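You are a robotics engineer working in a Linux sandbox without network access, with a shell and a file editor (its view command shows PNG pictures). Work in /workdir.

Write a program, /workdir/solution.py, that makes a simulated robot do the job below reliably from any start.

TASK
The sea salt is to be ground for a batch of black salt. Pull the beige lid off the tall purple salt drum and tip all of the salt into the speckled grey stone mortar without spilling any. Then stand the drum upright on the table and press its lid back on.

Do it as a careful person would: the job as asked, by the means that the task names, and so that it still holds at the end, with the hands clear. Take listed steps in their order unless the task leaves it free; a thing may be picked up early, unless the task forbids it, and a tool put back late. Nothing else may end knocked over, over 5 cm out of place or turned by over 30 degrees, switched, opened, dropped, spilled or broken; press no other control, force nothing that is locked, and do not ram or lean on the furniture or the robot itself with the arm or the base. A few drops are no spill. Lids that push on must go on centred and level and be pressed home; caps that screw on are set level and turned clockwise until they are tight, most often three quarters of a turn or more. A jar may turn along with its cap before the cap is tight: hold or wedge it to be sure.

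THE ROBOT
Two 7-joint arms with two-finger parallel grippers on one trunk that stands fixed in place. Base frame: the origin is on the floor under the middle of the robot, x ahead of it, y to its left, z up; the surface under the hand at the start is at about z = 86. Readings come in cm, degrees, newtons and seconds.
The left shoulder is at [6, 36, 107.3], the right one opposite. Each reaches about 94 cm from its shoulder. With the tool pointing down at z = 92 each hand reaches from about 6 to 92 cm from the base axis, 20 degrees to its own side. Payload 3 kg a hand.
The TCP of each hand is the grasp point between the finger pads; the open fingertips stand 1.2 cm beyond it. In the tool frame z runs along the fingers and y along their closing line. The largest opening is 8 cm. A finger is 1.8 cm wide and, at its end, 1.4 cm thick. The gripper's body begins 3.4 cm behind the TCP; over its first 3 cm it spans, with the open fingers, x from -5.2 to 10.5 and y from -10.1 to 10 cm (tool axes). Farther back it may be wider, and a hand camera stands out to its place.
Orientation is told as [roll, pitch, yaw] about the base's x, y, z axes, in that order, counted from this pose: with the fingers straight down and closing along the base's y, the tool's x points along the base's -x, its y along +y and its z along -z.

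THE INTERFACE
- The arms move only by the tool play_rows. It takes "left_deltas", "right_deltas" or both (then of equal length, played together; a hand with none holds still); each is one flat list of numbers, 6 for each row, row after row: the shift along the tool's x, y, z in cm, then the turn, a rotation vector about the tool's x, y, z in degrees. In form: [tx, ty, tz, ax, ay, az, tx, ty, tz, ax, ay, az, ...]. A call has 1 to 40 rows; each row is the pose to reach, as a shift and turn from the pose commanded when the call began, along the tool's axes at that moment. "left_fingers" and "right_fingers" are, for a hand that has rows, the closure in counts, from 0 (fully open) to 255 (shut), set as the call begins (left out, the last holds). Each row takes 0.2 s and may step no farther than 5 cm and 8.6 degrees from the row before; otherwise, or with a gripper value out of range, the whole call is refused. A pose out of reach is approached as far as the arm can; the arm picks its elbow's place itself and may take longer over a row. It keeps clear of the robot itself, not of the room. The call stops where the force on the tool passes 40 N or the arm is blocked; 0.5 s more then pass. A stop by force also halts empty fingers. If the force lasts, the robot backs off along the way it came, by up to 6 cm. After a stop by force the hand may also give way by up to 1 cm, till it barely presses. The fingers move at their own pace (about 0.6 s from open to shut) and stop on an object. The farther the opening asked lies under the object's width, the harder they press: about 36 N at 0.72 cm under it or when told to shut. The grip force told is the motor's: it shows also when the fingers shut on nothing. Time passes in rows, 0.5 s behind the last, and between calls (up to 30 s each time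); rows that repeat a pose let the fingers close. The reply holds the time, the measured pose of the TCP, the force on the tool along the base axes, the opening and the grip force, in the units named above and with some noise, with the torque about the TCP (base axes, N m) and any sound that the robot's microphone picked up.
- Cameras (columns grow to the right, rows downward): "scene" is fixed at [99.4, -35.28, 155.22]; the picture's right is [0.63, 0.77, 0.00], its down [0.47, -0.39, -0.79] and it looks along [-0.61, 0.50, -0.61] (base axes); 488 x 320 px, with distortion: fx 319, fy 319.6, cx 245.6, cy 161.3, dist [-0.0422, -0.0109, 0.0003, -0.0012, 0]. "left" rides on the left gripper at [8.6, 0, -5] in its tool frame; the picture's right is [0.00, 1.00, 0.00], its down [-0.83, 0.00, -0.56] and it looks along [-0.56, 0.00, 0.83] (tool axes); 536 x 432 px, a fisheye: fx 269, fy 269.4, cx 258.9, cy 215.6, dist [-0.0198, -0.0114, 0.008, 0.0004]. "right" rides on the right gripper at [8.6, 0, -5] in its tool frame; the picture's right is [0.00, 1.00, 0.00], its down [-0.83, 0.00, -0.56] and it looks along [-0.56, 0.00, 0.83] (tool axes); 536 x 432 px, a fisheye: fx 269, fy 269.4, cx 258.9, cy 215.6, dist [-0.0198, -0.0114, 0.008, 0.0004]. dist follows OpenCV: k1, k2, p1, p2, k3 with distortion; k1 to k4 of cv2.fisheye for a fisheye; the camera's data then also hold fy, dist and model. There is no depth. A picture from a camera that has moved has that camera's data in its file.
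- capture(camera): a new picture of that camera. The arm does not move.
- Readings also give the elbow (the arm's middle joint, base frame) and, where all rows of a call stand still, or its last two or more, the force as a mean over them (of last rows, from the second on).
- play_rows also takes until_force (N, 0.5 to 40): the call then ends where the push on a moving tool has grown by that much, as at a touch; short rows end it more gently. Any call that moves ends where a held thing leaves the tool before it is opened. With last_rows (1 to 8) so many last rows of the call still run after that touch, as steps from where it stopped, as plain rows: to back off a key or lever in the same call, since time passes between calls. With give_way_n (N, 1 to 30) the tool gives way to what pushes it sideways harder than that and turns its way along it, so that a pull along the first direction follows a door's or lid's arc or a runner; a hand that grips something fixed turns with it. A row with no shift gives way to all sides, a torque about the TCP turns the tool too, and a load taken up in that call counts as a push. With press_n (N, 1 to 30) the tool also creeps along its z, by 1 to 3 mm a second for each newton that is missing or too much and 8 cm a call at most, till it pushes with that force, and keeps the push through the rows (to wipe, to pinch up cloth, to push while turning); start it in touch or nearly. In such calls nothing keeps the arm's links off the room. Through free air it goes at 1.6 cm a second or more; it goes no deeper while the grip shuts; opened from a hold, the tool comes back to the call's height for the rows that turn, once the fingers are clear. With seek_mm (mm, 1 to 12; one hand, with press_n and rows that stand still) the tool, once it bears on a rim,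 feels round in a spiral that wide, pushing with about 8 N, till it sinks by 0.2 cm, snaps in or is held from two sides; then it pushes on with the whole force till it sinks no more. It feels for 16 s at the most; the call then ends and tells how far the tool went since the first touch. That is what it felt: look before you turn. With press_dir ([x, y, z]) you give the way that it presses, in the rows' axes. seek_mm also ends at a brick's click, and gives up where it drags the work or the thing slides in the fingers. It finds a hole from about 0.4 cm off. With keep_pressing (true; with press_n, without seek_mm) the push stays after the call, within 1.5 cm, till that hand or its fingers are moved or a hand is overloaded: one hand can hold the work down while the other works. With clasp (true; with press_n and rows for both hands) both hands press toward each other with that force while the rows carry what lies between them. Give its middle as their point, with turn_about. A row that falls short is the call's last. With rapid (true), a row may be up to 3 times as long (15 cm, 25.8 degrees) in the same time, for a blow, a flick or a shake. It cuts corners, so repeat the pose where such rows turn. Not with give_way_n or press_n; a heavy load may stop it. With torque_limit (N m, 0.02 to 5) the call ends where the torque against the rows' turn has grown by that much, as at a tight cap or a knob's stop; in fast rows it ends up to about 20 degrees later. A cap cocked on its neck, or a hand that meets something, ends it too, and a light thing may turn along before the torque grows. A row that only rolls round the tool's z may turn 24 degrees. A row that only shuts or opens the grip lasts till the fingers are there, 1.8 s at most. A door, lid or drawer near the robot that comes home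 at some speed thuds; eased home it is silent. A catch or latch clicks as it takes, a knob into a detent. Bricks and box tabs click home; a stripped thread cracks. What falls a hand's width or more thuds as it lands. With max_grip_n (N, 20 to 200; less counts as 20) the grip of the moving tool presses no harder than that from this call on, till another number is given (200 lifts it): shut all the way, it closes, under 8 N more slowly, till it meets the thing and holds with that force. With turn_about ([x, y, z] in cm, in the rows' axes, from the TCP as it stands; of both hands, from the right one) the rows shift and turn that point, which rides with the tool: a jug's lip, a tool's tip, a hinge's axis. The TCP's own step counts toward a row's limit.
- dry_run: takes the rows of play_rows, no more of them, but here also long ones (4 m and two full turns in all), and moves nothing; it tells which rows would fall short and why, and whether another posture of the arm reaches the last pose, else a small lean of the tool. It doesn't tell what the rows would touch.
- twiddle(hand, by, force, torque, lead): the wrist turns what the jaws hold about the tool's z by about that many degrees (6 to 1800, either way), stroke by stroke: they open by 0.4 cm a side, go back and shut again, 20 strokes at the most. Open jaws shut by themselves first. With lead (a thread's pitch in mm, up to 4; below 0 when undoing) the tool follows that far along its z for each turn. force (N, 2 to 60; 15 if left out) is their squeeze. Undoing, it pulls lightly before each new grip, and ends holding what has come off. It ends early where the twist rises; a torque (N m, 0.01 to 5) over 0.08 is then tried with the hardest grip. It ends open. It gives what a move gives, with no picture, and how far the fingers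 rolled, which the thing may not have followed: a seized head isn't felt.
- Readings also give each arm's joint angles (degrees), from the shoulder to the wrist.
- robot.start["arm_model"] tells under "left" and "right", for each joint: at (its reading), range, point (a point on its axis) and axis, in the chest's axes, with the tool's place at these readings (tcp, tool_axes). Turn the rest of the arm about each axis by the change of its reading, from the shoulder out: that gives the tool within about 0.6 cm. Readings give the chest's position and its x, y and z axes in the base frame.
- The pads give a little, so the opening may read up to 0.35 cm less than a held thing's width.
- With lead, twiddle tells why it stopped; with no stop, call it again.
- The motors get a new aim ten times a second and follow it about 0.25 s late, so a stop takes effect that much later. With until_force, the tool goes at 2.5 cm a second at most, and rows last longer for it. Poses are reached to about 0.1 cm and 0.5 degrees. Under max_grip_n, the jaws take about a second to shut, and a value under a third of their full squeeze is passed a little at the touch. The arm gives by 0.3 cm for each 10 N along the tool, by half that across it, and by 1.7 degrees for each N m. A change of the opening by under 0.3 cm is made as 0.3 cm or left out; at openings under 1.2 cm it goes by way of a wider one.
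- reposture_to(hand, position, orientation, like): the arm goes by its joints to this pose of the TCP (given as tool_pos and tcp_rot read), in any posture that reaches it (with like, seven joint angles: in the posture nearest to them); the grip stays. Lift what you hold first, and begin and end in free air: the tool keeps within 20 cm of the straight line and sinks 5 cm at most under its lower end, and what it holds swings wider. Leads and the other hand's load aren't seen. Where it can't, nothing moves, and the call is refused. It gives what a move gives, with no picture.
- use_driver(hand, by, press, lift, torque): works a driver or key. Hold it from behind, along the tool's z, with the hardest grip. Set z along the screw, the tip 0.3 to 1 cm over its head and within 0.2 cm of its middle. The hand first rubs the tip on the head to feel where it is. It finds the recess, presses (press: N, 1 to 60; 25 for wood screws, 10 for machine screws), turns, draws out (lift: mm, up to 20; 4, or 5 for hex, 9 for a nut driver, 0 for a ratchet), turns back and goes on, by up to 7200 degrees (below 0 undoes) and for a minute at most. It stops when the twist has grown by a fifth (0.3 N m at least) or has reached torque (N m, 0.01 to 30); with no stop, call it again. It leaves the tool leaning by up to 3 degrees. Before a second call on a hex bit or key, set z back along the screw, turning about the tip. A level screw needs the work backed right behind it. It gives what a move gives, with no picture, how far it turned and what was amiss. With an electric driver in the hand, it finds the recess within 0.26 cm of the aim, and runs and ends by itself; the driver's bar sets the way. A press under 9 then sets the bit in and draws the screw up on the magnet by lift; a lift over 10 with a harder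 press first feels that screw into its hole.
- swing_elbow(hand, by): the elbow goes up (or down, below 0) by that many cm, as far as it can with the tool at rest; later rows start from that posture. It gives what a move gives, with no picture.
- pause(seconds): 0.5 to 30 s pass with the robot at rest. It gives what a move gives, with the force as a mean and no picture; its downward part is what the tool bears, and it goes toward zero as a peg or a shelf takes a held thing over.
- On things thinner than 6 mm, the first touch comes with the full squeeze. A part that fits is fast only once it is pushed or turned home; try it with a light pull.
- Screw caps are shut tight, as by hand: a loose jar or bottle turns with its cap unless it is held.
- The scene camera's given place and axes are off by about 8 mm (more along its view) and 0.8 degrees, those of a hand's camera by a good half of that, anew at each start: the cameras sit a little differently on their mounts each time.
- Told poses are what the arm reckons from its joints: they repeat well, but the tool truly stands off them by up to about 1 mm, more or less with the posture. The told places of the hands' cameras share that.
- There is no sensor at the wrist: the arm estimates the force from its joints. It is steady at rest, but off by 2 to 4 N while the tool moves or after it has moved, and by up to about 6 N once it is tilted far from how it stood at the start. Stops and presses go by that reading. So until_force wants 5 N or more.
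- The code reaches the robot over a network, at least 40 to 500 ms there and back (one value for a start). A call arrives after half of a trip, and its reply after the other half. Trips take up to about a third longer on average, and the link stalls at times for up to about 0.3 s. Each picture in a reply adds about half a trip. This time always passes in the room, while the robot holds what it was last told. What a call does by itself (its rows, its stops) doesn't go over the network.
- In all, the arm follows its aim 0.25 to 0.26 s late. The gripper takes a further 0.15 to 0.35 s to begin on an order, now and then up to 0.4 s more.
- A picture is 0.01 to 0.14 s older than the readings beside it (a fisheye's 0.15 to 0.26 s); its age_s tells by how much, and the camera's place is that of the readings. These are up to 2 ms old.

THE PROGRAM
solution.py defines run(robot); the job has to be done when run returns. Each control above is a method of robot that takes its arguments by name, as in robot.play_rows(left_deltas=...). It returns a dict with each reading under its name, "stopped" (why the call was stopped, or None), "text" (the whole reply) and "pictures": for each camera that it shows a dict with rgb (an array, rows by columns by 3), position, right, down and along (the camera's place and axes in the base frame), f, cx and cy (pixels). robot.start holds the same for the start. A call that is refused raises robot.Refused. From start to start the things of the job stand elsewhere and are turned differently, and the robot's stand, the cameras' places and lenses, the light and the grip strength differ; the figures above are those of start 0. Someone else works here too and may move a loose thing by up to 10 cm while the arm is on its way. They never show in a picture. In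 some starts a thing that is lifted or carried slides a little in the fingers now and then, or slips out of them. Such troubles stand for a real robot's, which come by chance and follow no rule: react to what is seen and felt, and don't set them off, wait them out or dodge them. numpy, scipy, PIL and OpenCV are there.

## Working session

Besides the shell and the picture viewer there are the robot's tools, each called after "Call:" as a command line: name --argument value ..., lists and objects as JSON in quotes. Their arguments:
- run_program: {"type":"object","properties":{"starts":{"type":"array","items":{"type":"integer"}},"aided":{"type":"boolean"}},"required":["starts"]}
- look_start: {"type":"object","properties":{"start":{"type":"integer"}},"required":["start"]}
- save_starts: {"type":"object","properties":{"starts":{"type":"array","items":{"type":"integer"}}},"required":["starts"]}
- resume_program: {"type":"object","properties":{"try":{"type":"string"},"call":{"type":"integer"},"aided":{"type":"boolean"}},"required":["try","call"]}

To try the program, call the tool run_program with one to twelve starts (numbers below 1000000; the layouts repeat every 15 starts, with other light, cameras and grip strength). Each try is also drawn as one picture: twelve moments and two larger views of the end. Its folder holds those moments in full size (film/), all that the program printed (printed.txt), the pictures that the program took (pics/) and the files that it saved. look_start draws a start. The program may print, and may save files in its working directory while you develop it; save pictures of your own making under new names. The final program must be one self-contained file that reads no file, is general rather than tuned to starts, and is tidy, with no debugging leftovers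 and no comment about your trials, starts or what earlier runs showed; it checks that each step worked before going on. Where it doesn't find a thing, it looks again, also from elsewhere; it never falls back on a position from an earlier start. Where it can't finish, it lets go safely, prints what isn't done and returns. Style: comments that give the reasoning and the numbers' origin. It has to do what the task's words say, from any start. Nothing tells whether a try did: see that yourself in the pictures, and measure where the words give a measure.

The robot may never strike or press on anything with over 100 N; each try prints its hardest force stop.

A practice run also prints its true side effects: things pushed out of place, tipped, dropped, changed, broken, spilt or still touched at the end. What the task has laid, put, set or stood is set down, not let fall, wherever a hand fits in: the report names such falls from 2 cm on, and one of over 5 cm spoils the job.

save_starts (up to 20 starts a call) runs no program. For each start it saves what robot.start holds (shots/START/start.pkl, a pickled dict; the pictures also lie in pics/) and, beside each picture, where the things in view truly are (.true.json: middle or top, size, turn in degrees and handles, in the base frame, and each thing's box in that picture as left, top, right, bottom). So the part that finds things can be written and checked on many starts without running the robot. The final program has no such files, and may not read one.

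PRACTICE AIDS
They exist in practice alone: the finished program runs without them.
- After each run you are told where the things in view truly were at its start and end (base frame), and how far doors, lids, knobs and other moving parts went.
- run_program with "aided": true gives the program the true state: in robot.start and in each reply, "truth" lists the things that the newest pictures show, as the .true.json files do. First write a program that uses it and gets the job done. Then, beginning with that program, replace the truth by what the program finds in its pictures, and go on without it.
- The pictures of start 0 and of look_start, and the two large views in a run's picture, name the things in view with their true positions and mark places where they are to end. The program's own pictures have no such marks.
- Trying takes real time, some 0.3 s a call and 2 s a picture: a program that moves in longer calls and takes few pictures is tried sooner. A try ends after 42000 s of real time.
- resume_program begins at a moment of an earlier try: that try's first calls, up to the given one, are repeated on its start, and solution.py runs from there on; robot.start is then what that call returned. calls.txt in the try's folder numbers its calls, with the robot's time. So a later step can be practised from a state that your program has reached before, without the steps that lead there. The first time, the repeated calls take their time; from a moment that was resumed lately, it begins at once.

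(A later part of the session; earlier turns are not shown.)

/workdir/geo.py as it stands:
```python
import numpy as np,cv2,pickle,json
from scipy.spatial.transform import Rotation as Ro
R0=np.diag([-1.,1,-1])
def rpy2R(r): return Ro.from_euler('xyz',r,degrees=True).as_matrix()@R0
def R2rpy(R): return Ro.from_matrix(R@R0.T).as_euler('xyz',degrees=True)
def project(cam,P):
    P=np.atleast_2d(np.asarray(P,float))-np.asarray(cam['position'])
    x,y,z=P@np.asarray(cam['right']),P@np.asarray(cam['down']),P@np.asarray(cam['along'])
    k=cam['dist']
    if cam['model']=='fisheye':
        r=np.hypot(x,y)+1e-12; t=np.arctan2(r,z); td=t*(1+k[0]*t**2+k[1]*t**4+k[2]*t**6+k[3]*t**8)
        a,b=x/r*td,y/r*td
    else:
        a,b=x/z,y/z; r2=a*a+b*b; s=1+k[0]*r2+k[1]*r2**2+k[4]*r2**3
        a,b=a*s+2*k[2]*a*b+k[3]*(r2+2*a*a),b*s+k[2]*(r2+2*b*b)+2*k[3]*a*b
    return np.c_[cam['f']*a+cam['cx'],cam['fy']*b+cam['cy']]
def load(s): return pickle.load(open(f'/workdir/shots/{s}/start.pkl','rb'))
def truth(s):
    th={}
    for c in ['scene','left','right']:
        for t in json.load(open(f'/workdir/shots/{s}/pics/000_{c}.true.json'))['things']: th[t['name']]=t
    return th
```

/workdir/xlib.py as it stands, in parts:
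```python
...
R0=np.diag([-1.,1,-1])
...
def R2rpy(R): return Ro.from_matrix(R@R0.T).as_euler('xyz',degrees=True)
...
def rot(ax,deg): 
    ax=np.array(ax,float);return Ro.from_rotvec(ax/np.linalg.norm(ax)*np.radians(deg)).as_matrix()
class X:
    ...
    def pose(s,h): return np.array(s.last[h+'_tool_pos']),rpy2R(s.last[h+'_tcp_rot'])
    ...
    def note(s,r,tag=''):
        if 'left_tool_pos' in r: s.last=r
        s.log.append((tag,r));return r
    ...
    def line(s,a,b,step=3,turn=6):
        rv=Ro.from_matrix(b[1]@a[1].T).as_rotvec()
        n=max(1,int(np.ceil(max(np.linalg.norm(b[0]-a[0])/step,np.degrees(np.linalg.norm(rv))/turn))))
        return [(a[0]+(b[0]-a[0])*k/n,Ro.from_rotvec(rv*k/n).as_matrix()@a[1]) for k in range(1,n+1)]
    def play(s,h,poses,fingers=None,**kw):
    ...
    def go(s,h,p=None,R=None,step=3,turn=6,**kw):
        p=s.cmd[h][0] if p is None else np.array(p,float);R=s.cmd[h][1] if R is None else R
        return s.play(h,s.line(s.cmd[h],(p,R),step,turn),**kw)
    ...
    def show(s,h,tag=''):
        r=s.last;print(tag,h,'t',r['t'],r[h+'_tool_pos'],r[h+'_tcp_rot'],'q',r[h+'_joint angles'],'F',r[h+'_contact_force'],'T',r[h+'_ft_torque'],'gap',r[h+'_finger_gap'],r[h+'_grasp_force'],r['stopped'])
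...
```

View /workdir/v.png

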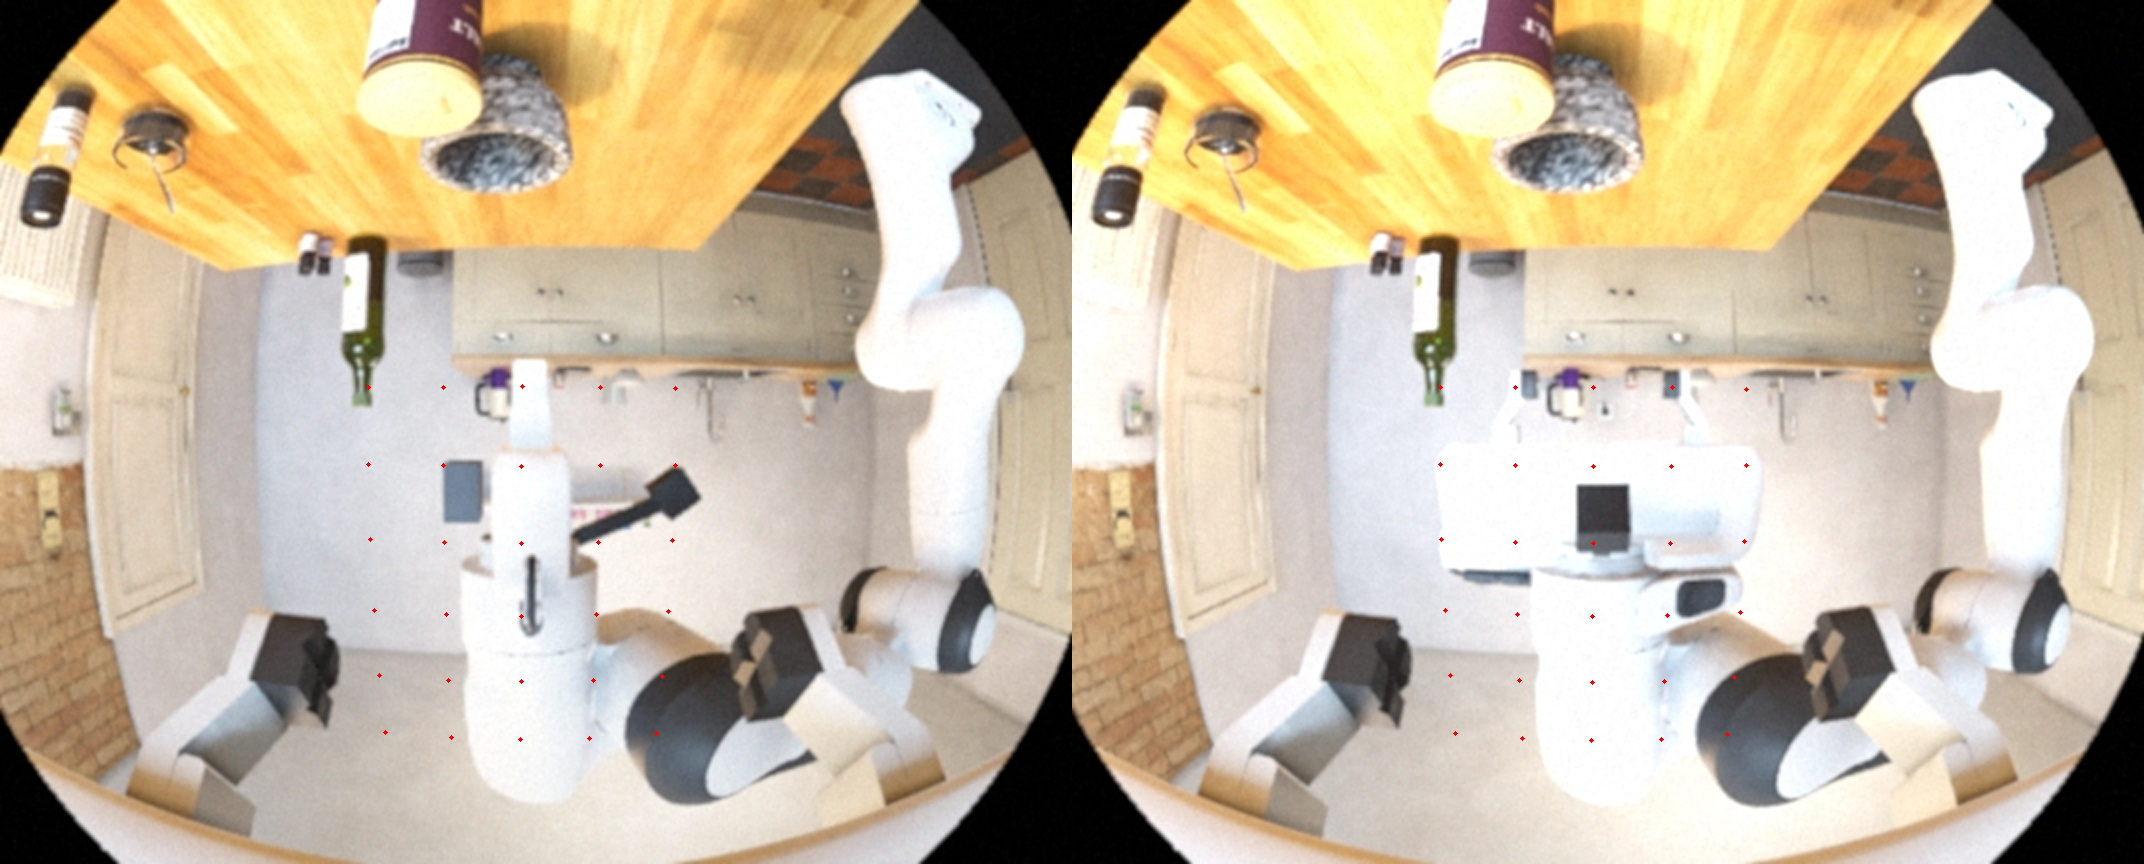

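```bash
cd /workdir; cat > kin.py <<'E'
import numpy as np
from scipy.spatial.transform import Rotation as Ro
LO=np.array([-164,-99,-164,6,-164,-33,-209.]);HI=np.array([164,99,164,174,164,179,119.])
MIR=np.array([1.,-1,1])
def Rz(a):
    a=np.radians(a);c,s=np.cos(a),np.sin(a);o=np.zeros(np.shape(a)+(3,3));o[...,0,0]=c;o[...,1,1]=c;o[...,0,1]=-s;o[...,1,0]=s;o[...,2,2]=1;return o
def Ry(a):
    a=np.radians(a);c,s=np.cos(a),np.sin(a);o=np.zeros(np.shape(a)+(3,3));o[...,0,0]=c;o[...,2,2]=c;o[...,0,2]=s;o[...,2,0]=-s;o[...,1,1]=1;return o
SH=np.array([6,-36,107.3]);UP=np.array([8.25,0,31.6]);FO=np.array([-8.25,0,38.4]);HA=np.array([-8.8,0,20.7])
def frames(q):
    q=np.asarray(q,float)
    R1=Rz(q[...,0]);R2=R1@Ry(q[...,1]);R3=R2@Rz(q[...,2]);R4=R3@Ry(q[...,3]);R5=R4@Rz(q[...,4]);R6=R5@Ry(q[...,5]);R7=R6@Rz(q[...,6])
    E=SH+R3@UP;W=E+R4@FO;T=W+R6@HA;S=SH+0*E
    return [R1,R2,R3,R4,R5,R6,R7],[S,S,S,E,W,W,T]
def mir(h,p,R):
    return (p*MIR,R*MIR[:,None]*MIR) if h=='left' else (p,R)
def fk(h,q):
    Rs,Ps=frames(q);return mir(h,Ps[6],Rs[6])
def jac(q):
    Rs,Ps=frames(q);A=np.stack([R[...,k] for R,k in zip(Rs,[2,1,2,1,2,1,2])],-2);P=np.stack(Ps,-2)
    return np.swapaxes(np.concatenate([np.cross(A,Ps[6][...,None,:]-P)/100,A],-1),-1,-2),Ps[6],Rs[6]
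def ik_all(h,p,R,q7=np.arange(-208,119,2.)):
    p,R=mir(h,np.asarray(p,float),R);q7=np.asarray(q7,float)
    R6=R@Rz(-q7);W=p-SH-R6@HA;d2=(W**2).sum(-1)
    a,b=np.linalg.norm(UP),np.linalg.norm(FO);c=(d2-a*a-b*b)/(2*a*b);ok=np.abs(c)<1
    q4=np.degrees(np.arccos(np.clip(c,-1,1))+np.arctan2(8.25,31.6)+np.arctan2(8.25,38.4))
    w4=Ry(-q4)@UP+FO;w6=np.einsum('nji,nj->ni',R6,W);s=-w6[:,1]/w4[:,0];ok&=np.abs(s)<=1
    out=[]
    for q5 in(np.degrees(np.arcsin(np.clip(s,-1,1))),180-np.degrees(np.arcsin(np.clip(s,-1,1)))):
        q5=(q5+180)%360-180
        q6=np.degrees(np.arctan2(w4[:,0]*np.cos(np.radians(q5)),w4[:,2])-np.arctan2(w6[:,0],w6[:,2]));q6=(q6+100)%360-100
        R3=R6@Ry(-q6)@Rz(-q5)@Ry(-q4)
        for sg in(1,-1):
            q2=sg*np.degrees(np.arccos(np.clip(R3[:,2,2],-1,1)));q1=np.degrees(np.arctan2(sg*R3[:,1,2],sg*R3[:,0,2]));q3=np.degrees(np.arctan2(sg*R3[:,2,1],-sg*R3[:,2,0]))
            Q=np.c_[q1,q2,q3,q4,q5,q6,q7];out.append(Q[ok&(Q>LO).all(1)&(Q<HI).all(1)])
    return np.vstack(out)
E
cat > e2.py <<'E'
def run(robot):
    x=X(robot);data=[]
    def walk(h,p=None,R=None,step=3,turn=6,n=2):
        p=x.cmd[h][0] if p is None else np.array(p,float);R=x.cmd[h][1] if R is None else R
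        L=x.line(x.cmd[h],(p,R),step,turn)
        for i in range(0,len(L),n):
            q0=x.q(h);c0=x.cmd[h];r=x.play(h,L[i:i+n]);data.append((h,q0,c0,L[i:i+n],x.q(h),x.pose(h),r['text']))
        x.show(h)
    try:
        x.go('right',[40,-45,130])
        walk('left',[60,20,125])
        x.play('left',[x.cmd['left']]*20);x.show('left','still')
        walk('left',R=rot([0,0,1],90)@R0)
        walk('left',R=rot([1,0,0],-90)@rot([0,0,1],90)@R0)
        x.play('left',[x.cmd['left']]*20);x.show('left','still')
        walk('left',R=rot([1,0,0],45)@rot([0,0,1],90)@R0)
        walk('left',R=rot([1,0,0],-90)@rot([0,0,1],90)@R0,n=30)
        r=x.note(robot.swing_elbow(hand='left',by=-10));x.show('left','swing')
        x.play('left',[x.cmd['left']]*20);x.show('left','still')
        walk('left',[70,0,115])
        walk('left',R=rot([0,0,1],60)@x.cmd['left'][1])
        walk('left',[90,10,112])
        walk('left',[97,10,112])
        walk('left',[60,10,112])
        walk('left',R=rot([0,0,1],-90)@x.cmd['left'][1])
    finally: pickle.dump(data,open('data.pkl','wb'))
E
cat xlib.py e2.py > solution.py; python3 -c "
from kin import *;from geo import *
d=load(0)
for h in ['left','right']:
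    q=d['arm_model'][h]['at'];p,R=fk(h,q);print(p,R2rpy(R),d[h+'_tool_pos'])
    Q=ik_all(h,p,R);print(len(Q),np.abs(fk(h,Q)[0]-p).max(),np.abs(fk(h,Q)[1]-R).max())
"
```

```text
[ 53.52301906  33.70033337 127.47750374] [-0.00136175 -0.029181    0.00854859] [53.55, 33.68, 127.48]
117 5.684341886080802e-14 1.1724562293258245e-15
[ 55.71156888 -12.75412509 126.86503785] [-0.00631962 -0.00920699 -0.01012862] [55.7, -12.77, 126.85]
115 5.684341886080802e-14 1.5272613902717058e-15
```

Call:
run_program --starts '[0]'

```text
start 0: the program crashed; ended at 86 s after 60 calls; force stops 0; side effects: none; picture: runs/003_start0/film.png
truly, at the start (base frame, cm): salt drum middle [60.8, 11.5, 92.8], turned -99.0 degrees; mortar middle [57.4, 27.7, 90.5], turned -119.0 degrees; oak table top [71.2, -13.6, 86.0], turned -89.0 degrees; cauldron handle middle [75.5, -23.8, 99.3], turned to -0.0 degrees (shut 0.0, open 207.0); salt drum lid middle [60.8, 11.5, 99.6], turned -99.0 degrees; cauldron lid middle [79.6, -27.5, 104.0], turned -78.0 degrees; iron cauldron middle [79.6, -27.5, 94.3], turned -132.0 degrees
truly, at the end (base frame, cm): salt drum middle [60.8, 11.5, 92.8], turned -99.0 degrees; mortar middle [57.4, 27.7, 90.5], turned -119.0 degrees; oak table top [71.2, -13.6, 86.0], turned -89.0 degrees; salt drum lid middle [60.8, 11.5, 99.6], turned -99.0 degrees; grinder head middle [96.5, 15.4, 97.6], turned to 0.0 degrees (shut 0.0, open 360.0); pepper grinder middle [96.5, 15.4, 91.0], turned -102.0 degrees; cauldron handle middle [75.5, -23.8, 99.3], turned to -0.0 degrees (shut 0.0, open 207.0); glass ramekin middle [92.7, 25.2, 87.9], turned -90.0 degrees; grinder cap middle [95.3, 4.0, 86.5], turned -90.0 degrees; teaspoon middle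 [93.9, 28.8, 89.7], turned -106.0 degrees; tablespoon middle [80.3, -16.3, 86.9], turned -158.0 degrees; cauldron lid middle [79.6, -27.5, 104.0], turned -78.0 degrees; iron cauldron middle [79.6, -27.5, 94.3], turned -132.0 degrees; charcoal tub lid middle [94.2, -21.9, 94.3], turned -112.0 degrees
truly, parts that move: cauldron handle turns from 0 (shut) to 207 (open) degrees: -0 at the start, -0 to -0 on the way, -0 at the end; grinder head turns from 0 (shut) to 360 (open) degrees: 0 at the start, 0 to 0 on the way, 0 at the end
, 63.2] F [-2.6, 4.8, 3.1] T [1.0, 0.43, 0.36] gap 8.02 0.1 None
still left t 33.5 [60.03, 20.03, 125.01] [157.1, 90.0, -112.7] q [-0.3, 0.2, -5.6, 116.6, 87.5, 95.1, 63.2] F [-2.6, 4.6, 3.6] T [1.03, 0.34, 0.38] gap 8.02 0.1 None
 left t 46.8 [59.96, 19.99, 125.05] [0.1, -45.0, 90.2] q [20.5, 13.4, 12.9, 79.7, -42.1, 110.8, 116.9] F [-1.6, -0.2, -0.4] T [0.46, 0.04, -0.07] gap 8.02 0.0 None
 left t 52.1 [60.02, 20.12, 125.04] [-102.0, 90.0, -12.0] q [-0.4, 0.3, -5.5, 116.4, 87.4, 95.3, 63.1] F [-3.5, 2.3, 3.2] T [1.07, 0.48, 0.43] gap 8.02 0.0 None
swing left t 55.5 [59.97, 19.94, 125.09] [-44.0, 90.0, 46.0] q [75.0, 39.8, -99.6, 118.2, 117.8, 128.8, 69.6] F [-3.0, 3.3, 2.6] T [1.1, 0.43, 0.59] gap 8.02 0.0 None
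still left t 60.2 [59.99, 20.0, 125.01] [-127.3, 90.0, -37.2] q [74.8, 39.7, -99.5, 118.2, 117.8, 128.8, 69.6] F [-3.7, 3.8, 2.5] T [0.89, 0.43, 0.63] gap 8.02 0.0 None
 left t 65.8 [69.99, 0.09, 115.0] [-147.4, 90.0, -57.5] q [67.1, 51.8, -73.1, 97.8, 136.4, 107.7, 71.0] F [-1.6, 3.3, 3.3] T [1.07, 0.41, 0.36] gap 8.02 0.1 None
 left t 71.8 [69.99, 0.04, 115.07] [-129.8, 90.0, 14.3] q [92.4, 33.1, -71.6, 109.7, 163.8, 38.7, 44.5] F [-0.6, 2.2, 0.9] T [0.89, 0.35, 0.04] gap 8.02 0.2 None
  stopped: None
 left t 76.3 [89.9, 10.06, 111.99] [-45.7, 90.0, 104.2] q [52.7, 57.8, -58.0, 71.8, 158.9, 36.8, 64.3] F [-0.7, 2.5, 0.8] T [1.0, 0.06, 0.17] gap 8.02 0.1 None
 left t 78.8 [96.17, 10.1, 112.03] [22.4, 89.7, 172.6] q [31.4, 79.2, -63.1, 25.6, 154.0, 21.1, 87.1] F [-0.2, 1.5, 1.3] T [0.88, 0.28, 0.22] gap 8.02 0.1 None
  stopped: None
  stopped: None
Traceback (most recent call last):
  File "solution.py", line 71, in run
    walk('left',[60,10,112])
    ~~~~^^^^^^^^^^^^^^^^^^^^
  File "solution.py", line 54, in walk
    q0=x.q(h);c0=x.cmd[h];r=x.play(h,L[i:i+n]);data.append((h,q0,c0,L[i:i+n],x.q(h),x.pose(h),r['text']))
                            ~~~~~~^^^^^^^^^^^^
  File "solution.py", line 32, in play
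    r=s.note(s.r.play_rows(**a,**kw),'play '+h)
             ~~~~~~~~~~~~~^^^^^^^^^^
Refused: row 1 steps farther than a row can; nothing moved
```

```bash
cd /workdir; cat > a1.py <<'E'
from kin import *;import pickle
np.set_printoptions(precision=1,suppress=True,linewidth=200)
data=pickle.load(open('runs/003_start0/data.pkl','rb'))
def follow(h,q,c0,L,w=np.ones(7),sub=2):
    q=q.copy()
    for (p,R) in L:
        p,R=mir(h,p,R)
        for k in range(8):
            J,p1,R1=jac(q);e=np.r_[(p-p1)/100,Ro.from_matrix(R@R1.T).as_rotvec()]*(1/(4-k) if k<4 else 1)
            Jw=J*w;q+=np.degrees(w*(Jw.T@np.linalg.solve(Jw@Jw.T+1e-5*np.eye(6),e)))
    return q
for h,q0,c0,L,q1,pose,text in data:
    qp=follow(h,q0,c0,L)
    J=jac(q1)[0];n=np.linalg.svd(J)[2][-1];n*=np.sign(n[0])
    extra=[l for l in text.split('\n') if not l.startswith(('t:','left_','right_','chest','left joints'))]
    print(len(L),q1,'null dev %.1f'%((q1-qp)@n),'err %.2f'%np.linalg.norm(pose[0]-L[-1][0]),n,extra)
E
python3 a1.py
```

```text
2 [  3.9  -9.8   3.6 100.8   0.5  89.    7.5] null dev 0.0 err 0.10 [ 0.7  0.  -0.7  0.  -0.1 -0.   0.1] []
2 [ 5.8 -4.7  6.3 96.5  0.4 88.2 12.1] null dev -0.1 err 0.06 [ 0.7  0.  -0.7  0.  -0.1 -0.   0. ] []
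2 [ 8.   1.   8.7 90.9 -0.2 88.1 16.7] null dev 0.0 err 0.07 [ 0.7 -0.  -0.7  0.   0.  -0.  -0. ] []
2 [ 8.   1.   8.6 91.1 -0.2 87.9 28.5] null dev 0.0 err 0.09 [ 0.7 -0.  -0.7  0.   0.  -0.  -0. ] []
2 [ 8.1  1.   8.5 91.1 -0.2 87.9 40.9] null dev 0.0 err 0.09 [ 0.7 -0.  -0.7  0.   0.  -0.  -0. ] []
2 [ 8.2  1.   8.4 91.1 -0.2 87.9 52.9] null dev 0.0 err 0.09 [ 0.7 -0.  -0.7  0.   0.  -0.  -0. ] []
2 [ 8.3  1.   8.4 91.1 -0.2 87.9 64.8] null dev -0.0 err 0.09 [ 0.7 -0.  -0.7  0.   0.  -0.  -0. ] []
2 [ 8.3  1.   8.3 91.1 -0.2 87.9 76.5] null dev -0.0 err 0.08 [ 0.7 -0.  -0.7  0.   0.  -0.  -0. ] []
2 [ 8.4  1.   8.2 91.  -0.3 88.  88.7] null dev 0.0 err 0.08 [ 0.7 -0.  -0.7  0.   0.  -0.  -0. ] []
2 [  8.5   1.    8.1  91.   -0.3  88.  100.5] null dev 0.0 err 0.08 [ 0.7 -0.  -0.7  0.   0.  -0.  -0. ] []
1 [  8.5   1.    8.1  91.   -0.3  88.  106.8] null dev -0.1 err 0.08 [ 0.7 -0.  -0.7  0.   0.  -0.  -0. ] []
2 [  6.3  -1.4   5.9  95.1  12.   83.6 101.1] null dev 0.0 err 0.04 [ 0.7  0.  -0.7  0.  -0.  -0.   0. ] []
2 [ 4.7 -2.6  3.8 98.3 24.  81.6 95.3] null dev -0.1 err 0.04 [ 0.7  0.  -0.7  0.  -0.  -0.   0. ] []
2 [  3.4  -4.1   1.6 102.7  36.5  79.8  88.9] null dev -0.0 err 0.07 [ 0.7  0.  -0.7  0.  -0.  -0.   0. ] []
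2 [  2.4  -4.4  -0.6 106.2  48.9  80.5  82.3] null dev 0.0 err 0.13 [ 0.7 -0.  -0.7  0.  -0.  -0.   0. ] []
2 [  1.5  -3.7  -2.6 109.   60.5  83.2  75.9] null dev 0.0 err 0.10 [ 0.7 -0.  -0.7  0.  -0.  -0.   0. ] []
2 [  0.7  -2.5  -4.2 112.   71.7  87.3  70.3] null dev -0.0 err 0.05 [ 0.7 -0.  -0.7  0.  -0.  -0.   0. ] []
2 [  0.   -1.   -5.2 115.1  82.5  92.   65.2] null dev -0.1 err 0.12 [ 0.7 -0.  -0.7  0.  -0.  -0.   0. ] []
1 [ -0.3   0.2  -5.6 116.6  87.6  95.1  63.2] null dev 0.0 err 0.04 [ 0.7  0.  -0.7 -0.   0.   0.  -0. ] []
2 [  0.3  -1.8  -4.8 113.7  77.5  89.6  67.6] null dev -0.0 err 0.08 [ 0.7 -0.  -0.7  0.  -0.  -0.   0. ] []
2 [  1.1  -3.1  -3.5 110.6  66.8  85.2  72.9] null dev 0.0 err 0.07 [ 0.7 -0.  -0.7  0.  -0.  -0.   0. ] []
2 [  1.9  -4.   -1.8 107.8  55.7  82.   78.6] null dev -0.0 err 0.08 [ 0.7 -0.  -0.7  0.  -0.  -0.   0. ] []
2 [  2.8  -4.1   0.2 104.3  43.6  80.3  85.2] null dev -0.0 err 0.07 [ 0.7 -0.  -0.7  0.  -0.  -0.   0. ] []
2 [  3.8  -3.5   2.3 101.   31.9  80.3  91.5] null dev -0.0 err 0.09 [ 0.7  0.  -0.7  0.  -0.  -0.   0. ] []
2 [ 5.1 -2.2  4.6 97.2 19.8 82.2 97.3] null dev -0.1 err 0.12 [ 0.7  0.  -0.7  0.  -0.  -0.   0. ] []
2 [  6.9  -0.4   6.9  93.4   7.7  85.3 103.2] null dev -0.0 err 0.04 [ 0.7  0.  -0.7  0.  -0.  -0.   0. ] []
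2 [  9.2   2.    9.   89.6  -4.2  89.7 108.1] null dev 0.0 err 0.04 [ 0.7 -0.  -0.7  0.   0.  -0.  -0. ] []
2 [ 11.8   4.8  10.7  86.  -15.3  95.1 112.1] null dev -0.0 err 0.12 [ 0.7 -0.  -0.7  0.   0.1 -0.  -0. ] []
2 [ 15.1   8.   12.1  83.1 -26.5 101.2 115. ] null dev 0.0 err 0.09 [ 0.7 -0.  -0.7  0.   0.1 -0.  -0.1] []
2 [ 18.6  11.5  12.8  80.7 -37.  107.4 116.6] null dev 0.1 err 0.07 [ 0.6 -0.  -0.7  0.   0.1 -0.1 -0.1] []
1 [ 20.5  13.4  12.9  79.7 -42.1 110.8 116.9] null dev 0.1 err 0.06 [ 0.6 -0.  -0.8  0.   0.1 -0.1 -0.1] []
23 [ -0.4   0.3  -5.5 116.4  87.4  95.3  63.1] null dev 0.3 err 0.13 [ 0.7  0.  -0.7 -0.   0.   0.  -0. ] []
2 [ 74.4  41.6 -93.6 116.  122.  124.2  69.5] null dev -0.2 err 0.05 [ 0.  -0.6  0.2 -0.1 -0.6 -0.4 -0.3] []
2 [ 73.3  43.8 -87.6 112.6 126.1 119.6  69.5] null dev -0.2 err 0.09 [ 0.1  0.6 -0.3  0.1  0.6  0.4  0.3] []
2 [ 71.2  46.8 -81.6 107.8 130.6 115.1  70. ] null dev 0.1 err 0.11 [ 0.1  0.5 -0.4  0.1  0.6  0.4  0.3] []
2 [ 68.7  50.4 -76.2 101.4 134.9 110.5  70.9] null dev -0.0 err 0.06 [ 0.2  0.5 -0.4  0.1  0.6  0.3  0.3] []
1 [ 67.1  51.8 -73.1  97.8 136.4 107.7  71. ] null dev -1.2 err 0.09 [ 0.2  0.5 -0.5  0.1  0.6  0.3  0.3] []
2 [ 76.8  49.7 -77.2 106.3 140.4  95.6  69.9] null dev 1.1 err 0.09 [ 0.2  0.6 -0.4  0.1  0.5  0.3  0.3] []
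2 [ 85.7  48.5 -80.5 111.6 145.6  81.8  68.7] null dev 0.0 err 0.08 [ 0.2  0.6 -0.4  0.1  0.4  0.3  0.4] []
2 [ 92.8  49.  -82.7 113.8 152.5  67.   67.5] null dev -0.1 err 0.10 [ 0.1  0.7 -0.3  0.1  0.3  0.3  0.5] []
2 [ 97.7  51.4 -84.  112.9 160.4  51.8  66.1] null dev 0.1 err 0.06 [ 0.1  0.7 -0.3  0.1  0.2  0.2  0.6] []
2 [ 92.4  33.1 -71.6 109.7 163.8  38.7  44.5] null dev -31.9 err 0.08 [ 0.3  0.5 -0.5  0.   0.   0.1  0.6] ['left hand out of reach, approached as far as the arm can: row 2 (row 2: joint 5 at its end (1 is at the shoulder); short by 0.1 cm and 6.0 degrees)']
2 [ 80.3  38.4 -65.6 102.1 160.3  40.8  50.5] null dev -1.3 err 0.46 [ 0.4  0.5 -0.6  0.1  0.1  0.2  0.5] []
2 [ 70.6  45.5 -62.5  93.1 158.3  42.5  57.1] null dev 1.0 err 1.11 [ 0.4  0.5 -0.6  0.1  0.2  0.2  0.5] []
2 [ 63.3  51.7 -61.5  84.2 161.4  37.7  59.5] null dev 0.3 err 0.09 [ 0.3  0.5 -0.6  0.1  0.1  0.2  0.5] []
2 [ 52.7  57.8 -58.   71.8 158.9  36.8  64.3] null dev -1.8 err 0.12 [ 0.3  0.4 -0.7  0.1  0.2  0.2  0.5] []
2 [ 40.4  67.9 -55.2  48.  155.   28.8  73.1] null dev -1.9 err 0.13 [ 0.2  0.3 -0.7  0.1  0.4  0.1  0.4] []
1 [ 31.4  79.2 -63.1  25.6 154.   21.1  87.1] null dev 6.5 err 0.84 [ 0.4 -0.2  0.   0.7  0.2  0.3 -0.3] ['left hand out of reach, approached as far as the arm can: row 1 (row 1: the arm is stretched; short by 0.7 cm and 0.0 degrees)']
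2 [ 48.7  55.6 -51.8  69.2 157.5  34.5  60.4] null dev 60.0 err 0.83 [ 0.4  0.3 -0.7  0.1  0.2  0.2  0.5] []
2 [ 58.9  45.8 -55.   87.5 159.8  39.2  52.9] null dev 1.1 err 0.79 [ 0.4  0.4 -0.6  0.1  0.1  0.2  0.5] []
2 [ 68.3  36.5 -58.6 101.7 161.6  41.8  45.1] null dev 0.0 err 0.80 [ 0.4  0.4 -0.6  0.   0.1  0.1  0.5] []
2 [ 78.2  26.5 -63.4 113.7 163.4  42.6  36.3] null dev -0.1 err 0.77 [ 0.5  0.4 -0.6  0.   0.   0.1  0.5] []
2 [ 84.3  18.2 -66.3 120.3 163.8  41.7  28.8] null dev -2.0 err 1.27 [ 0.5  0.4 -0.6  0.  -0.   0.1  0.4] ['left hand out of reach, approached as far as the arm can: row 2 (row 2: joint 5 at its end (1 is at the shoulder); short by 2.1 cm and 0.0 degrees)']
2 [ 90.9  19.3 -72.8 122.3 163.3  42.8  30.9] null dev 25.1 err 5.99 [ 0.5  0.5 -0.5  0.   0.   0.1  0.5] ['left hand out of reach, approached as far as the arm can: row 1 (row 1: joint 5 at its end (1 is at the shoulder); short by 3.1 cm and 1.0 degrees)']
```

```bash
cd /workdir; cat > v3.py <<'E'
from geo import *;from kin import *
# (frame index, x,y,z,r), right-arm convention
SP=[(3,0,0,0,6.5),(3,0,5,0,5.5),(3,0,-5,0,5.5),(3,-8.25,0,8,6),(3,-8.25,0,14,5.8),
    (4,0,0,-21,5.6),(4,0,-5,-16,4.2),(4,0,-7.5,-11,3.6),(4,0,-8.5,-6,3.8),(4,0,-8.2,0,5),(4,0,-3,0,5),(4,0,0,0,5),
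    (5,-8.8,0,-3.5,4.7),(5,-8.8,0,1,4.7),(5,-8.8,0,5.5,4.7),(5,-4,0,-1,4.6),
    (6,0,0,-13,4.5),(6,0,-5,-12.3,3),(6,0,-7.5,-12.3,2.6)]
out=[]
log=pickle.load(open('runs/002_start0/log.pkl','rb'))
views=[(load(s)['pictures']['scene'],load(s)) for s in (7,10,11)]
last=None
for tag,r in log:
    if 'left_tool_pos' in r:last=r
    if 'right' in r['pictures']: v=(r['pictures']['right'],last)
views.append(v)
for cam,d in views:
    Z=2;im=cv2.resize(cam['rgb'][...,::-1],None,fx=Z,fy=Z,interpolation=cv2.INTER_CUBIC)
    for h in['left','right']:
        if cam['model']=='fisheye' and h=='right':continue
        Rs,Ps=frames(d[h+'_joint angles'])
        for k,x,y,z,r in SP:
            c=Ps[k]+Rs[k]@[x,y,z];c=c*MIR if h=='left' else c
            q=project(cam,c)[0]*Z;rr=cam['f']*r/np.linalg.norm(c-cam['position'])*Z
            cv2.circle(im,tuple(int(v) for v in q),int(rr),{3:(0,200,0),4:(0,0,255),5:(255,0,0),6:(255,0,255)}[k],1)
    out.append(im[:480,:976] if cam['model']!='fisheye' else im[-480:,-976:])
cv2.imwrite('v.png',np.vstack([np.hstack(out[:2]),np.hstack(out[2:])]))
E
python3 v3.py
```

```text
(no output)
```

View /workdir/v.png

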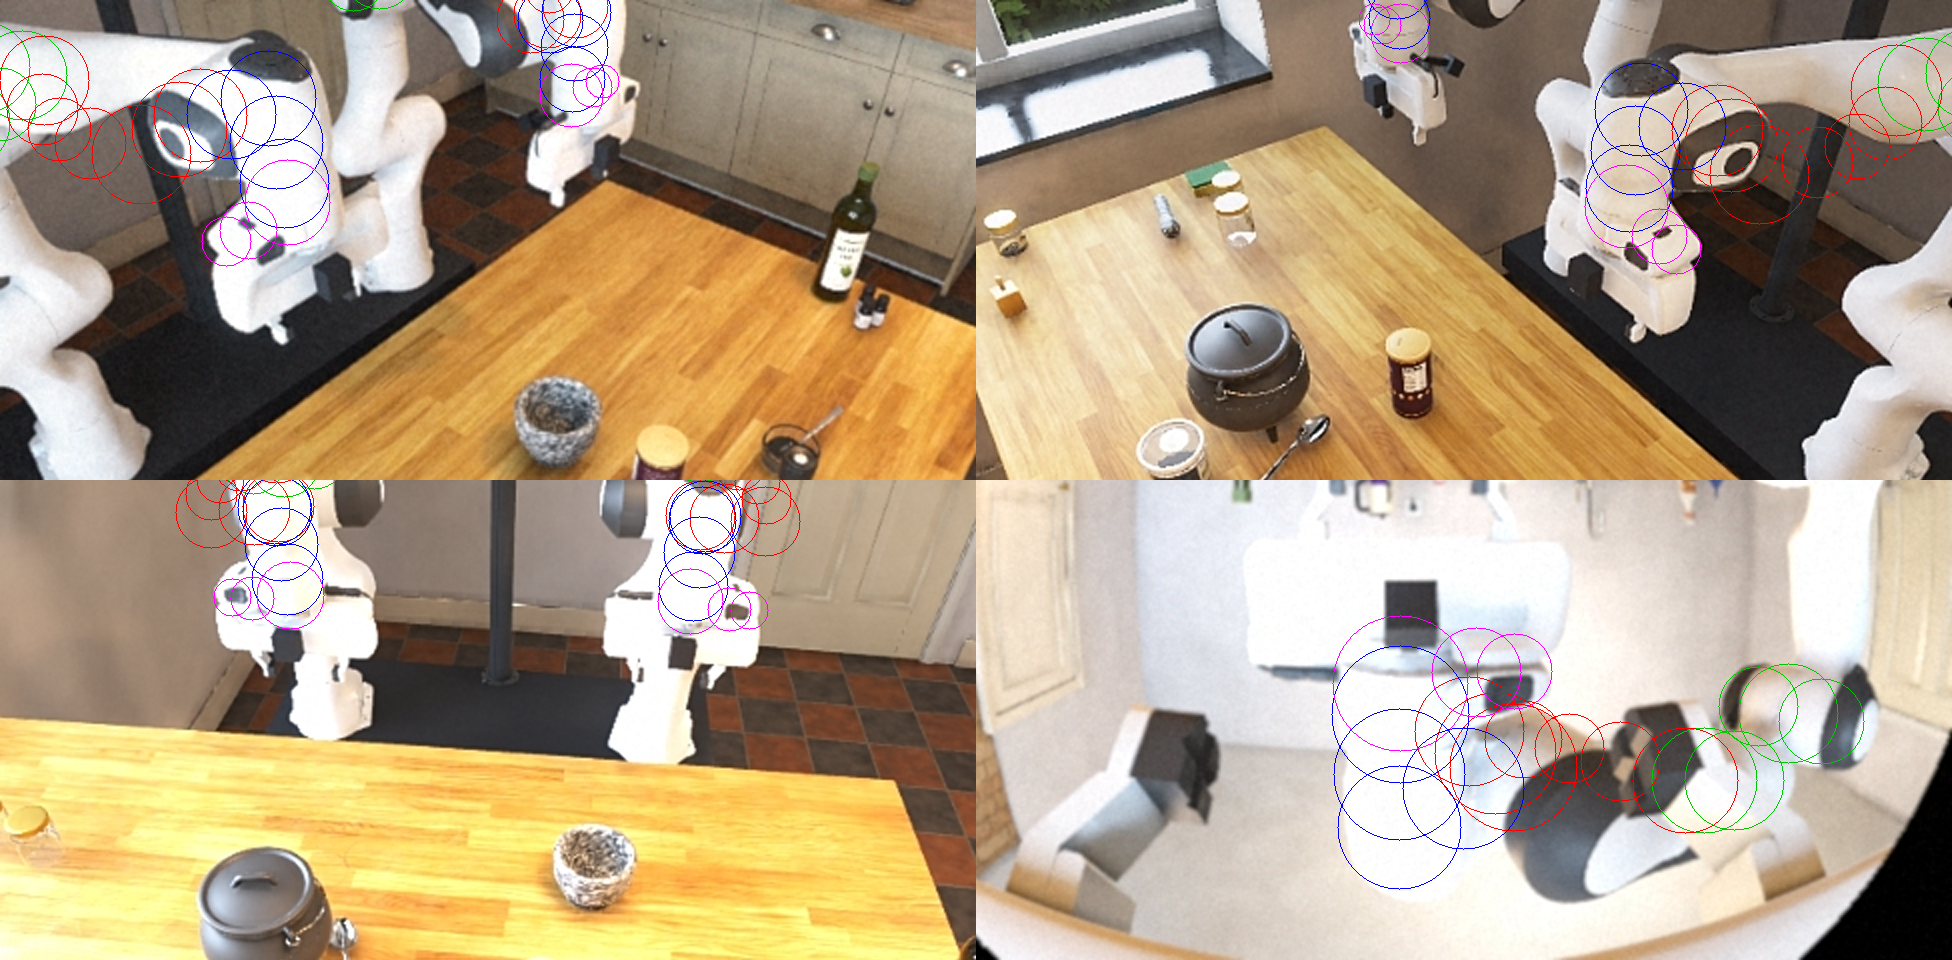

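```bash
cd /workdir; cat >> kin.py <<'E'
SP=[(1,0,0,12,6.5),(2,0,0,20,6.5),(2,4,0,26,6.5),(3,0,0,0,6.5),(3,0,5,0,5.7),(3,0,-5,0,5.7),(3,-8.25,0,8,6),(3,-8.25,0,14,5.8),
    (4,0,0,-21,5.7),(4,0,4.5,-16,4.6),(4,0,7.5,-11,3.8),(4,0,8.5,-6,4),(4,0,8.2,0,5),(4,0,3,0,5),(4,0,-0.8,0,5),
    (5,-8.8,0,-4,4.7),(5,-8.8,0,1,4.7),(5,-8.8,0,5.5,4.7),(5,-4,0,-1,4.6),
    (6,0,0,-13,4.5),(6,0,-5,-12.3,3.6),(6,0,-7.5,-12.3,2.8),(6,0,7,-11.5,1.8)]
SP+=[(6,0,y,-5.5,2.4) for y in np.linspace(-8,8,7)]+[(6,0,y,-8.3,3.1) for y in np.linspace(-7.4,7.4,6)]
SP+=[(6,-4,0,-6.7,2.2),(6,9.3,0,-6.5,1.9),(6,6,0,-8.3,1),(6,0,4.7,0,1.5),(6,0,-4.7,0,1.5),(6,0,5.6,-2,1.5),(6,0,-5.6,-2,1.5)]
SP=np.array(SP);SK=SP[:,0].astype(int);SR=SP[:,4]
def spheres(h,q):
    Rs,Ps=frames(q);Rs=np.stack(Rs,-3)[...,SK,:,:];Ps=np.stack(Ps,-2)[...,SK,:]
    C=Ps+np.einsum('...kij,kj->...ki',Rs,SP[:,1:4]);return C*MIR if h=='left' else C
def clear(C,obs,r=SR):
    d=C[...,2]-86-r
    for x,y,rad,top in obs:
        dh=np.hypot(C[...,0]-x,C[...,1]-y)-rad;dv=C[...,2]-top
        d=np.minimum(d,np.hypot(np.maximum(dh,0),np.maximum(dv,0))+np.minimum(np.maximum(dh,dv),0)-r)
    return d.min(-1)
def toolR(z,x):
    z=np.array(z,float);z/=np.linalg.norm(z);x=np.array(x,float);x-=z*(x@z);x/=np.linalg.norm(x)
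    return np.c_[x,np.cross(z,x),z]
def aimR(az,down=0):
    a,d=np.radians(az),np.radians(down)
    return toolR([np.cos(a)*np.cos(d),np.sin(a)*np.cos(d),-np.sin(d)],[np.cos(a)*np.sin(d),np.sin(a)*np.sin(d),np.cos(d)])
def true_obs(th):
    o=np.array(th['oak table']['top'][:2])-[71.2,-13.6]
    obs=[(79.6,-27.5,10,106),(96.5,15.4,2.7,99.5),(92.7,25.2,4.5,90),(94.5,31,3,93.5),(95.3,4,2.6,87),(94.2,-21.9,5.5,95),(75,-18,3,88),(85,-14,2,88)]
    return [(x+o[0],y+o[1],r,t) for x,y,r,t in obs]
E
cat > a2.py <<'E'
from kin import *;from geo import *
np.set_printoptions(precision=0,suppress=True,linewidth=200)
for s in range(15):
    th=truth(s);D=np.array(th['salt drum']['centre']);M=th['mortar']['centre'];obs=true_obs(th)+[(M[0],M[1],6.5,95)]
    line=[]
    for az in range(-130,71,10):
        R=aimR(az);p=np.r_[D[:2],94]-0.4*R[:,2]
        Q=ik_all('left',p,R);Q=Q[(np.minimum(Q-LO,HI-Q).min(1)>4)&(Q[:,3]>32)]
        if not len(Q):line.append('   .');continue
        C=spheres('left',Q);c=np.min([clear(C-k*R[:,2],obs) for k in(0,2,4)],0);i=c.argmax()
        line.append('%4.1f'%c[i] if c[i]>0 else '   x')
    print('%2d'%s,' '.join(line),D[:2],np.array(M[:2]))
print('  ',' '.join('%4d'%a for a in range(-130,71,10)))
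E
python3 a2.py
```

```text
 0    x    x    x    x    x    x    x    x    x    x    x    x    x    x  1.2  1.8  1.8  1.8  1.8  1.8  1.8 [61. 12.] [57. 28.]
 1  1.8  1.8  1.8  1.8  1.8  1.8  1.8  1.8  1.8  1.8  1.8  1.8  1.8  1.8  1.8  1.3    x    x    x    x    x [69. 22.] [60. -0.]
 2    x    x    x    x  0.9  1.8  1.8  1.8  1.8    x  1.8  1.8  1.8  1.8  1.8  1.8  1.8  1.8  1.8  1.8  1.5 [60. -4.] [72. 20.]
 3    .  0.6  1.8  1.8  1.8  1.8  1.8  1.8  1.8  1.0    .    x    x    x    x    x    x    x  0.0    x    . [72.  0.] [44.  6.]
 4    .    .    .    .    .    .    .    .    x    x  1.8    .  1.8  1.8  1.8    .    .    .    .    .    . [95. 10.] [81. 35.]
 5    .    .    .    .    .  1.8  0.7    x    x    x    x    x  1.8  1.8  1.0    x    x    x    .    .    . [86.  4.] [60. 25.]
 6    .    x    x    x    x    x    x    x    x  0.4    .  1.8  1.8  1.8  1.8  1.8  1.8  1.8  1.5    x    . [69. -4.] [70. 19.]
 7    .    .    .    .    .  0.7    x    x    x    x    x    x    x    x    x    x    x    x    x    .    . [86. 10.] [69. 10.]
 8    .  1.8  1.8  1.8    x    x    x    x    x    x    x    x    x    x  1.8  1.8  1.8  1.8  1.8  1.8  0.3 [73.  7.] [56. 23.]
 9    x    x    x    x  0.4  1.8  1.8  1.8  1.8  1.8  1.8  1.8  1.8  1.8  1.8  1.8  1.8  1.8  1.8  1.8  1.8 [67. 11.] [78. 39.]
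10    x    x    x    x    x  1.8  1.8  1.8  1.8    .  1.8  1.8  1.8  1.8  1.8  1.8  1.8  1.8  0.7    .    . [ 63. -10.] [72. 18.]
11    .    .    .    .    .    x  0.6  0.9  1.2  0.9    x    x    x    x    x    x    x  0.2  1.1    .    . [87. 17.] [59. 24.]
12    .    .    .    .    x  1.7  1.8  1.8  1.8  1.3    x    x    x    x    x    x    x  0.3    .    .    . [84.  2.] [52. 13.]
13    .    .    .    .    .  0.9  1.3  1.8  1.8  0.5    x    x    x    x    x    x    x    x    x    .    . [88. 16.] [61. 21.]
14  1.8  0.5    x    x    x    x  1.8  1.8  1.8  1.8  1.8  1.8  1.8  1.8  1.8  1.8  1.8  1.8  1.8  1.8  1.1 [63. -1.] [67. 34.]
   -130 -120 -110 -100  -90  -80  -70  -60  -50  -40  -30  -20  -10    0   10   20   30   40   50   60   70
```

```bash
cd /workdir; cat >> kin.py <<'E'
def track(h,q,poses):
    """batch min-norm following; q (n,7); poses list of (p,R) broadcastable"""
    q=np.array(q,float);out=[];bad=np.zeros(len(q))
    for p,R in poses:
        p,R=mir(h,p,R);q0=q.copy()
        for g in(.5,1,1):
            J,p1,R1=jac(q);e=np.concatenate([(p-p1)/100,Ro.from_matrix(R@np.swapaxes(R1,-1,-2)).as_rotvec()],-1)*g
            Jt=np.swapaxes(J,-1,-2);q=q+np.degrees((Jt@np.linalg.solve(J@Jt+1e-5*np.eye(6),e[...,None]))[...,0])
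        out.append(q)
    return np.stack(out,1)
def margin(Q): return np.minimum(np.minimum(Q-LO,HI-Q).min(-1),Q[...,3]-30)
def rotm(ax,deg):
    ax=np.array(ax,float);return Ro.from_rotvec(ax/np.linalg.norm(ax)*np.radians(deg)).as_matrix()
def pour_pose(M,Rup,grip,alpha,rho,u=-2,above=1.5):
    """grip: mouth centre rel. TCP in upright base axes"""
    d=np.array([np.cos(np.radians(alpha)),np.sin(np.radians(alpha)),0]);T=rotm(np.cross([0,0,1],d),rho)
    lip=np.array([M[0],M[1],95+above+min(13.6*np.cos(np.radians(rho)),(6.5+u)/np.tan(np.radians(max(rho,1)))) *(rho<90)])+u*d
    return lip-T@(grip+3.3*d),T@Rup
E
cat > a3.py <<'E'
from kin import *;from geo import *
np.set_printoptions(precision=0,suppress=True,linewidth=200)
import time
for s in [9,4,3,1,10]:
    th=truth(s);M=th['mortar']['centre'];obs=true_obs(th)+[(M[0],M[1],6.5,95)];print(s,M)
    for psi in(-60,-30,0,30,60):
      line=[]
      for az in range(-130,31,10):
        R=aimR(az);grip=np.array([0,0,5.6])+.4*R[:,2]
        P=[pour_pose(M,R,grip,az+psi,r) for r in range(0,141,7)]
        Q=ik_all('left',*P[0],q7=np.arange(-208,119,4.));Q=Q[margin(Q)>4]
        if not len(Q):line.append('   .');continue
        T=track('left',Q,P);m=margin(T).min(1);c=clear(spheres('left',T),obs).min(1);st=np.abs(np.diff(T,axis=1)).max((1,2))
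        m=np.where((c>1)&(st<15),m,-1)
        line.append('%4d'%m.max() if m.max()>0 else '   x')
      print('%3d'%psi,' '.join(line))
print('   ',' '.join('%4d'%a for a in range(-130,31,10)))
E
time python3 a3.py
```

```text
9 [78.3, 39.2, 90.5]
-60    .    .    .    .    .    x    x    x    x    x    x    x    x    .    .    x    x
-30    .    .    .    .    .   30   41   33   31   25   18   15    x    .    .    x    x
  0    .    .    .    .   15   12   15   14    x    x    x    x    x    .    .    x    x
 30    .    .    .    .    x    x    x    x    x    x    x    x    x    .    .   11   27
 60    .    .    .    x    x    x    x    x    x    x    x    x    .    .    x    x    x
4 [81.3, 34.8, 90.5]
-60    .    .    .    .    .    x    x    x    x    x    x    x    x    .    .    x    x
-30    .    .    .    .    .   20   18   30   27   21   19   10    x    .    .    x    x
  0    .    .    .    .    9   10    x    x    x    x    x    x    .    .    x    x    x
 30    .    .    .    .    x    x    x    x    x    x    x    x    .    .    x   17   39
 60    .    .    .    x    x    x    x    x    x    x    x    x    .    .    x    x    x
3 [44.0, 6.3, 90.5]
-60    x    x    x    x    x    x    x    x    x    .    .    x    x    x    x    x    x
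-30    x   26   23   21    x   17   12    7    x    .    .    x    5    9   14   21   27
  0   37   31   23    x    9   13    6    x    x    .    .    x    6   12   18   23   32
 30   22    x    4   13    9    4    x    x    x    .    x    5   10   16    8   15   22
 60    x    x    x    x    x    x    x    x    .    .    x    x    x    x    x    x    x
1 [60.3, -0.4, 90.5]
-60    x    x    x    x    x    x    x    x    x    .    .    .    x    x    x    x    x
-30   26   12   22   34   31   18   21   21   11    .    .    x    x    x    x    x    x
  0   10    8   26   17   16   13    x    x    x    .    .    x    x    x   24   35   45
 30    x    x    x    x    x    x    x    x    x    .    .    6   20   34   38   34   36
 60    x    x    x    x    x    x    x    x    x    .    .    x    x    x    x    x    x
10 [71.7, 17.7, 90.5]
-60    .    .    x    x    x    x    x    x    x    x    x    .    .    x    x    x    x
-30    .    .   20    5    7   14   20   24   24   18    6    .    .    x    x    x    x
  0    .    .   13    4   15   18   15    x    x    x    x    .    .    x    x    x    x
 30    .    x    x    x    x    x    x    x    x    x    x    .    .    8   24   26   47
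 60    x    x    x    x    x    x    x    x    x    x    .    .    .    x    x    x    x
    -130 -120 -110 -100  -90  -80  -70  -60  -50  -40  -30  -20  -10    0   10   20   30
real	0m9.713s
user	0m9.564s
sys	0m0.174s
```

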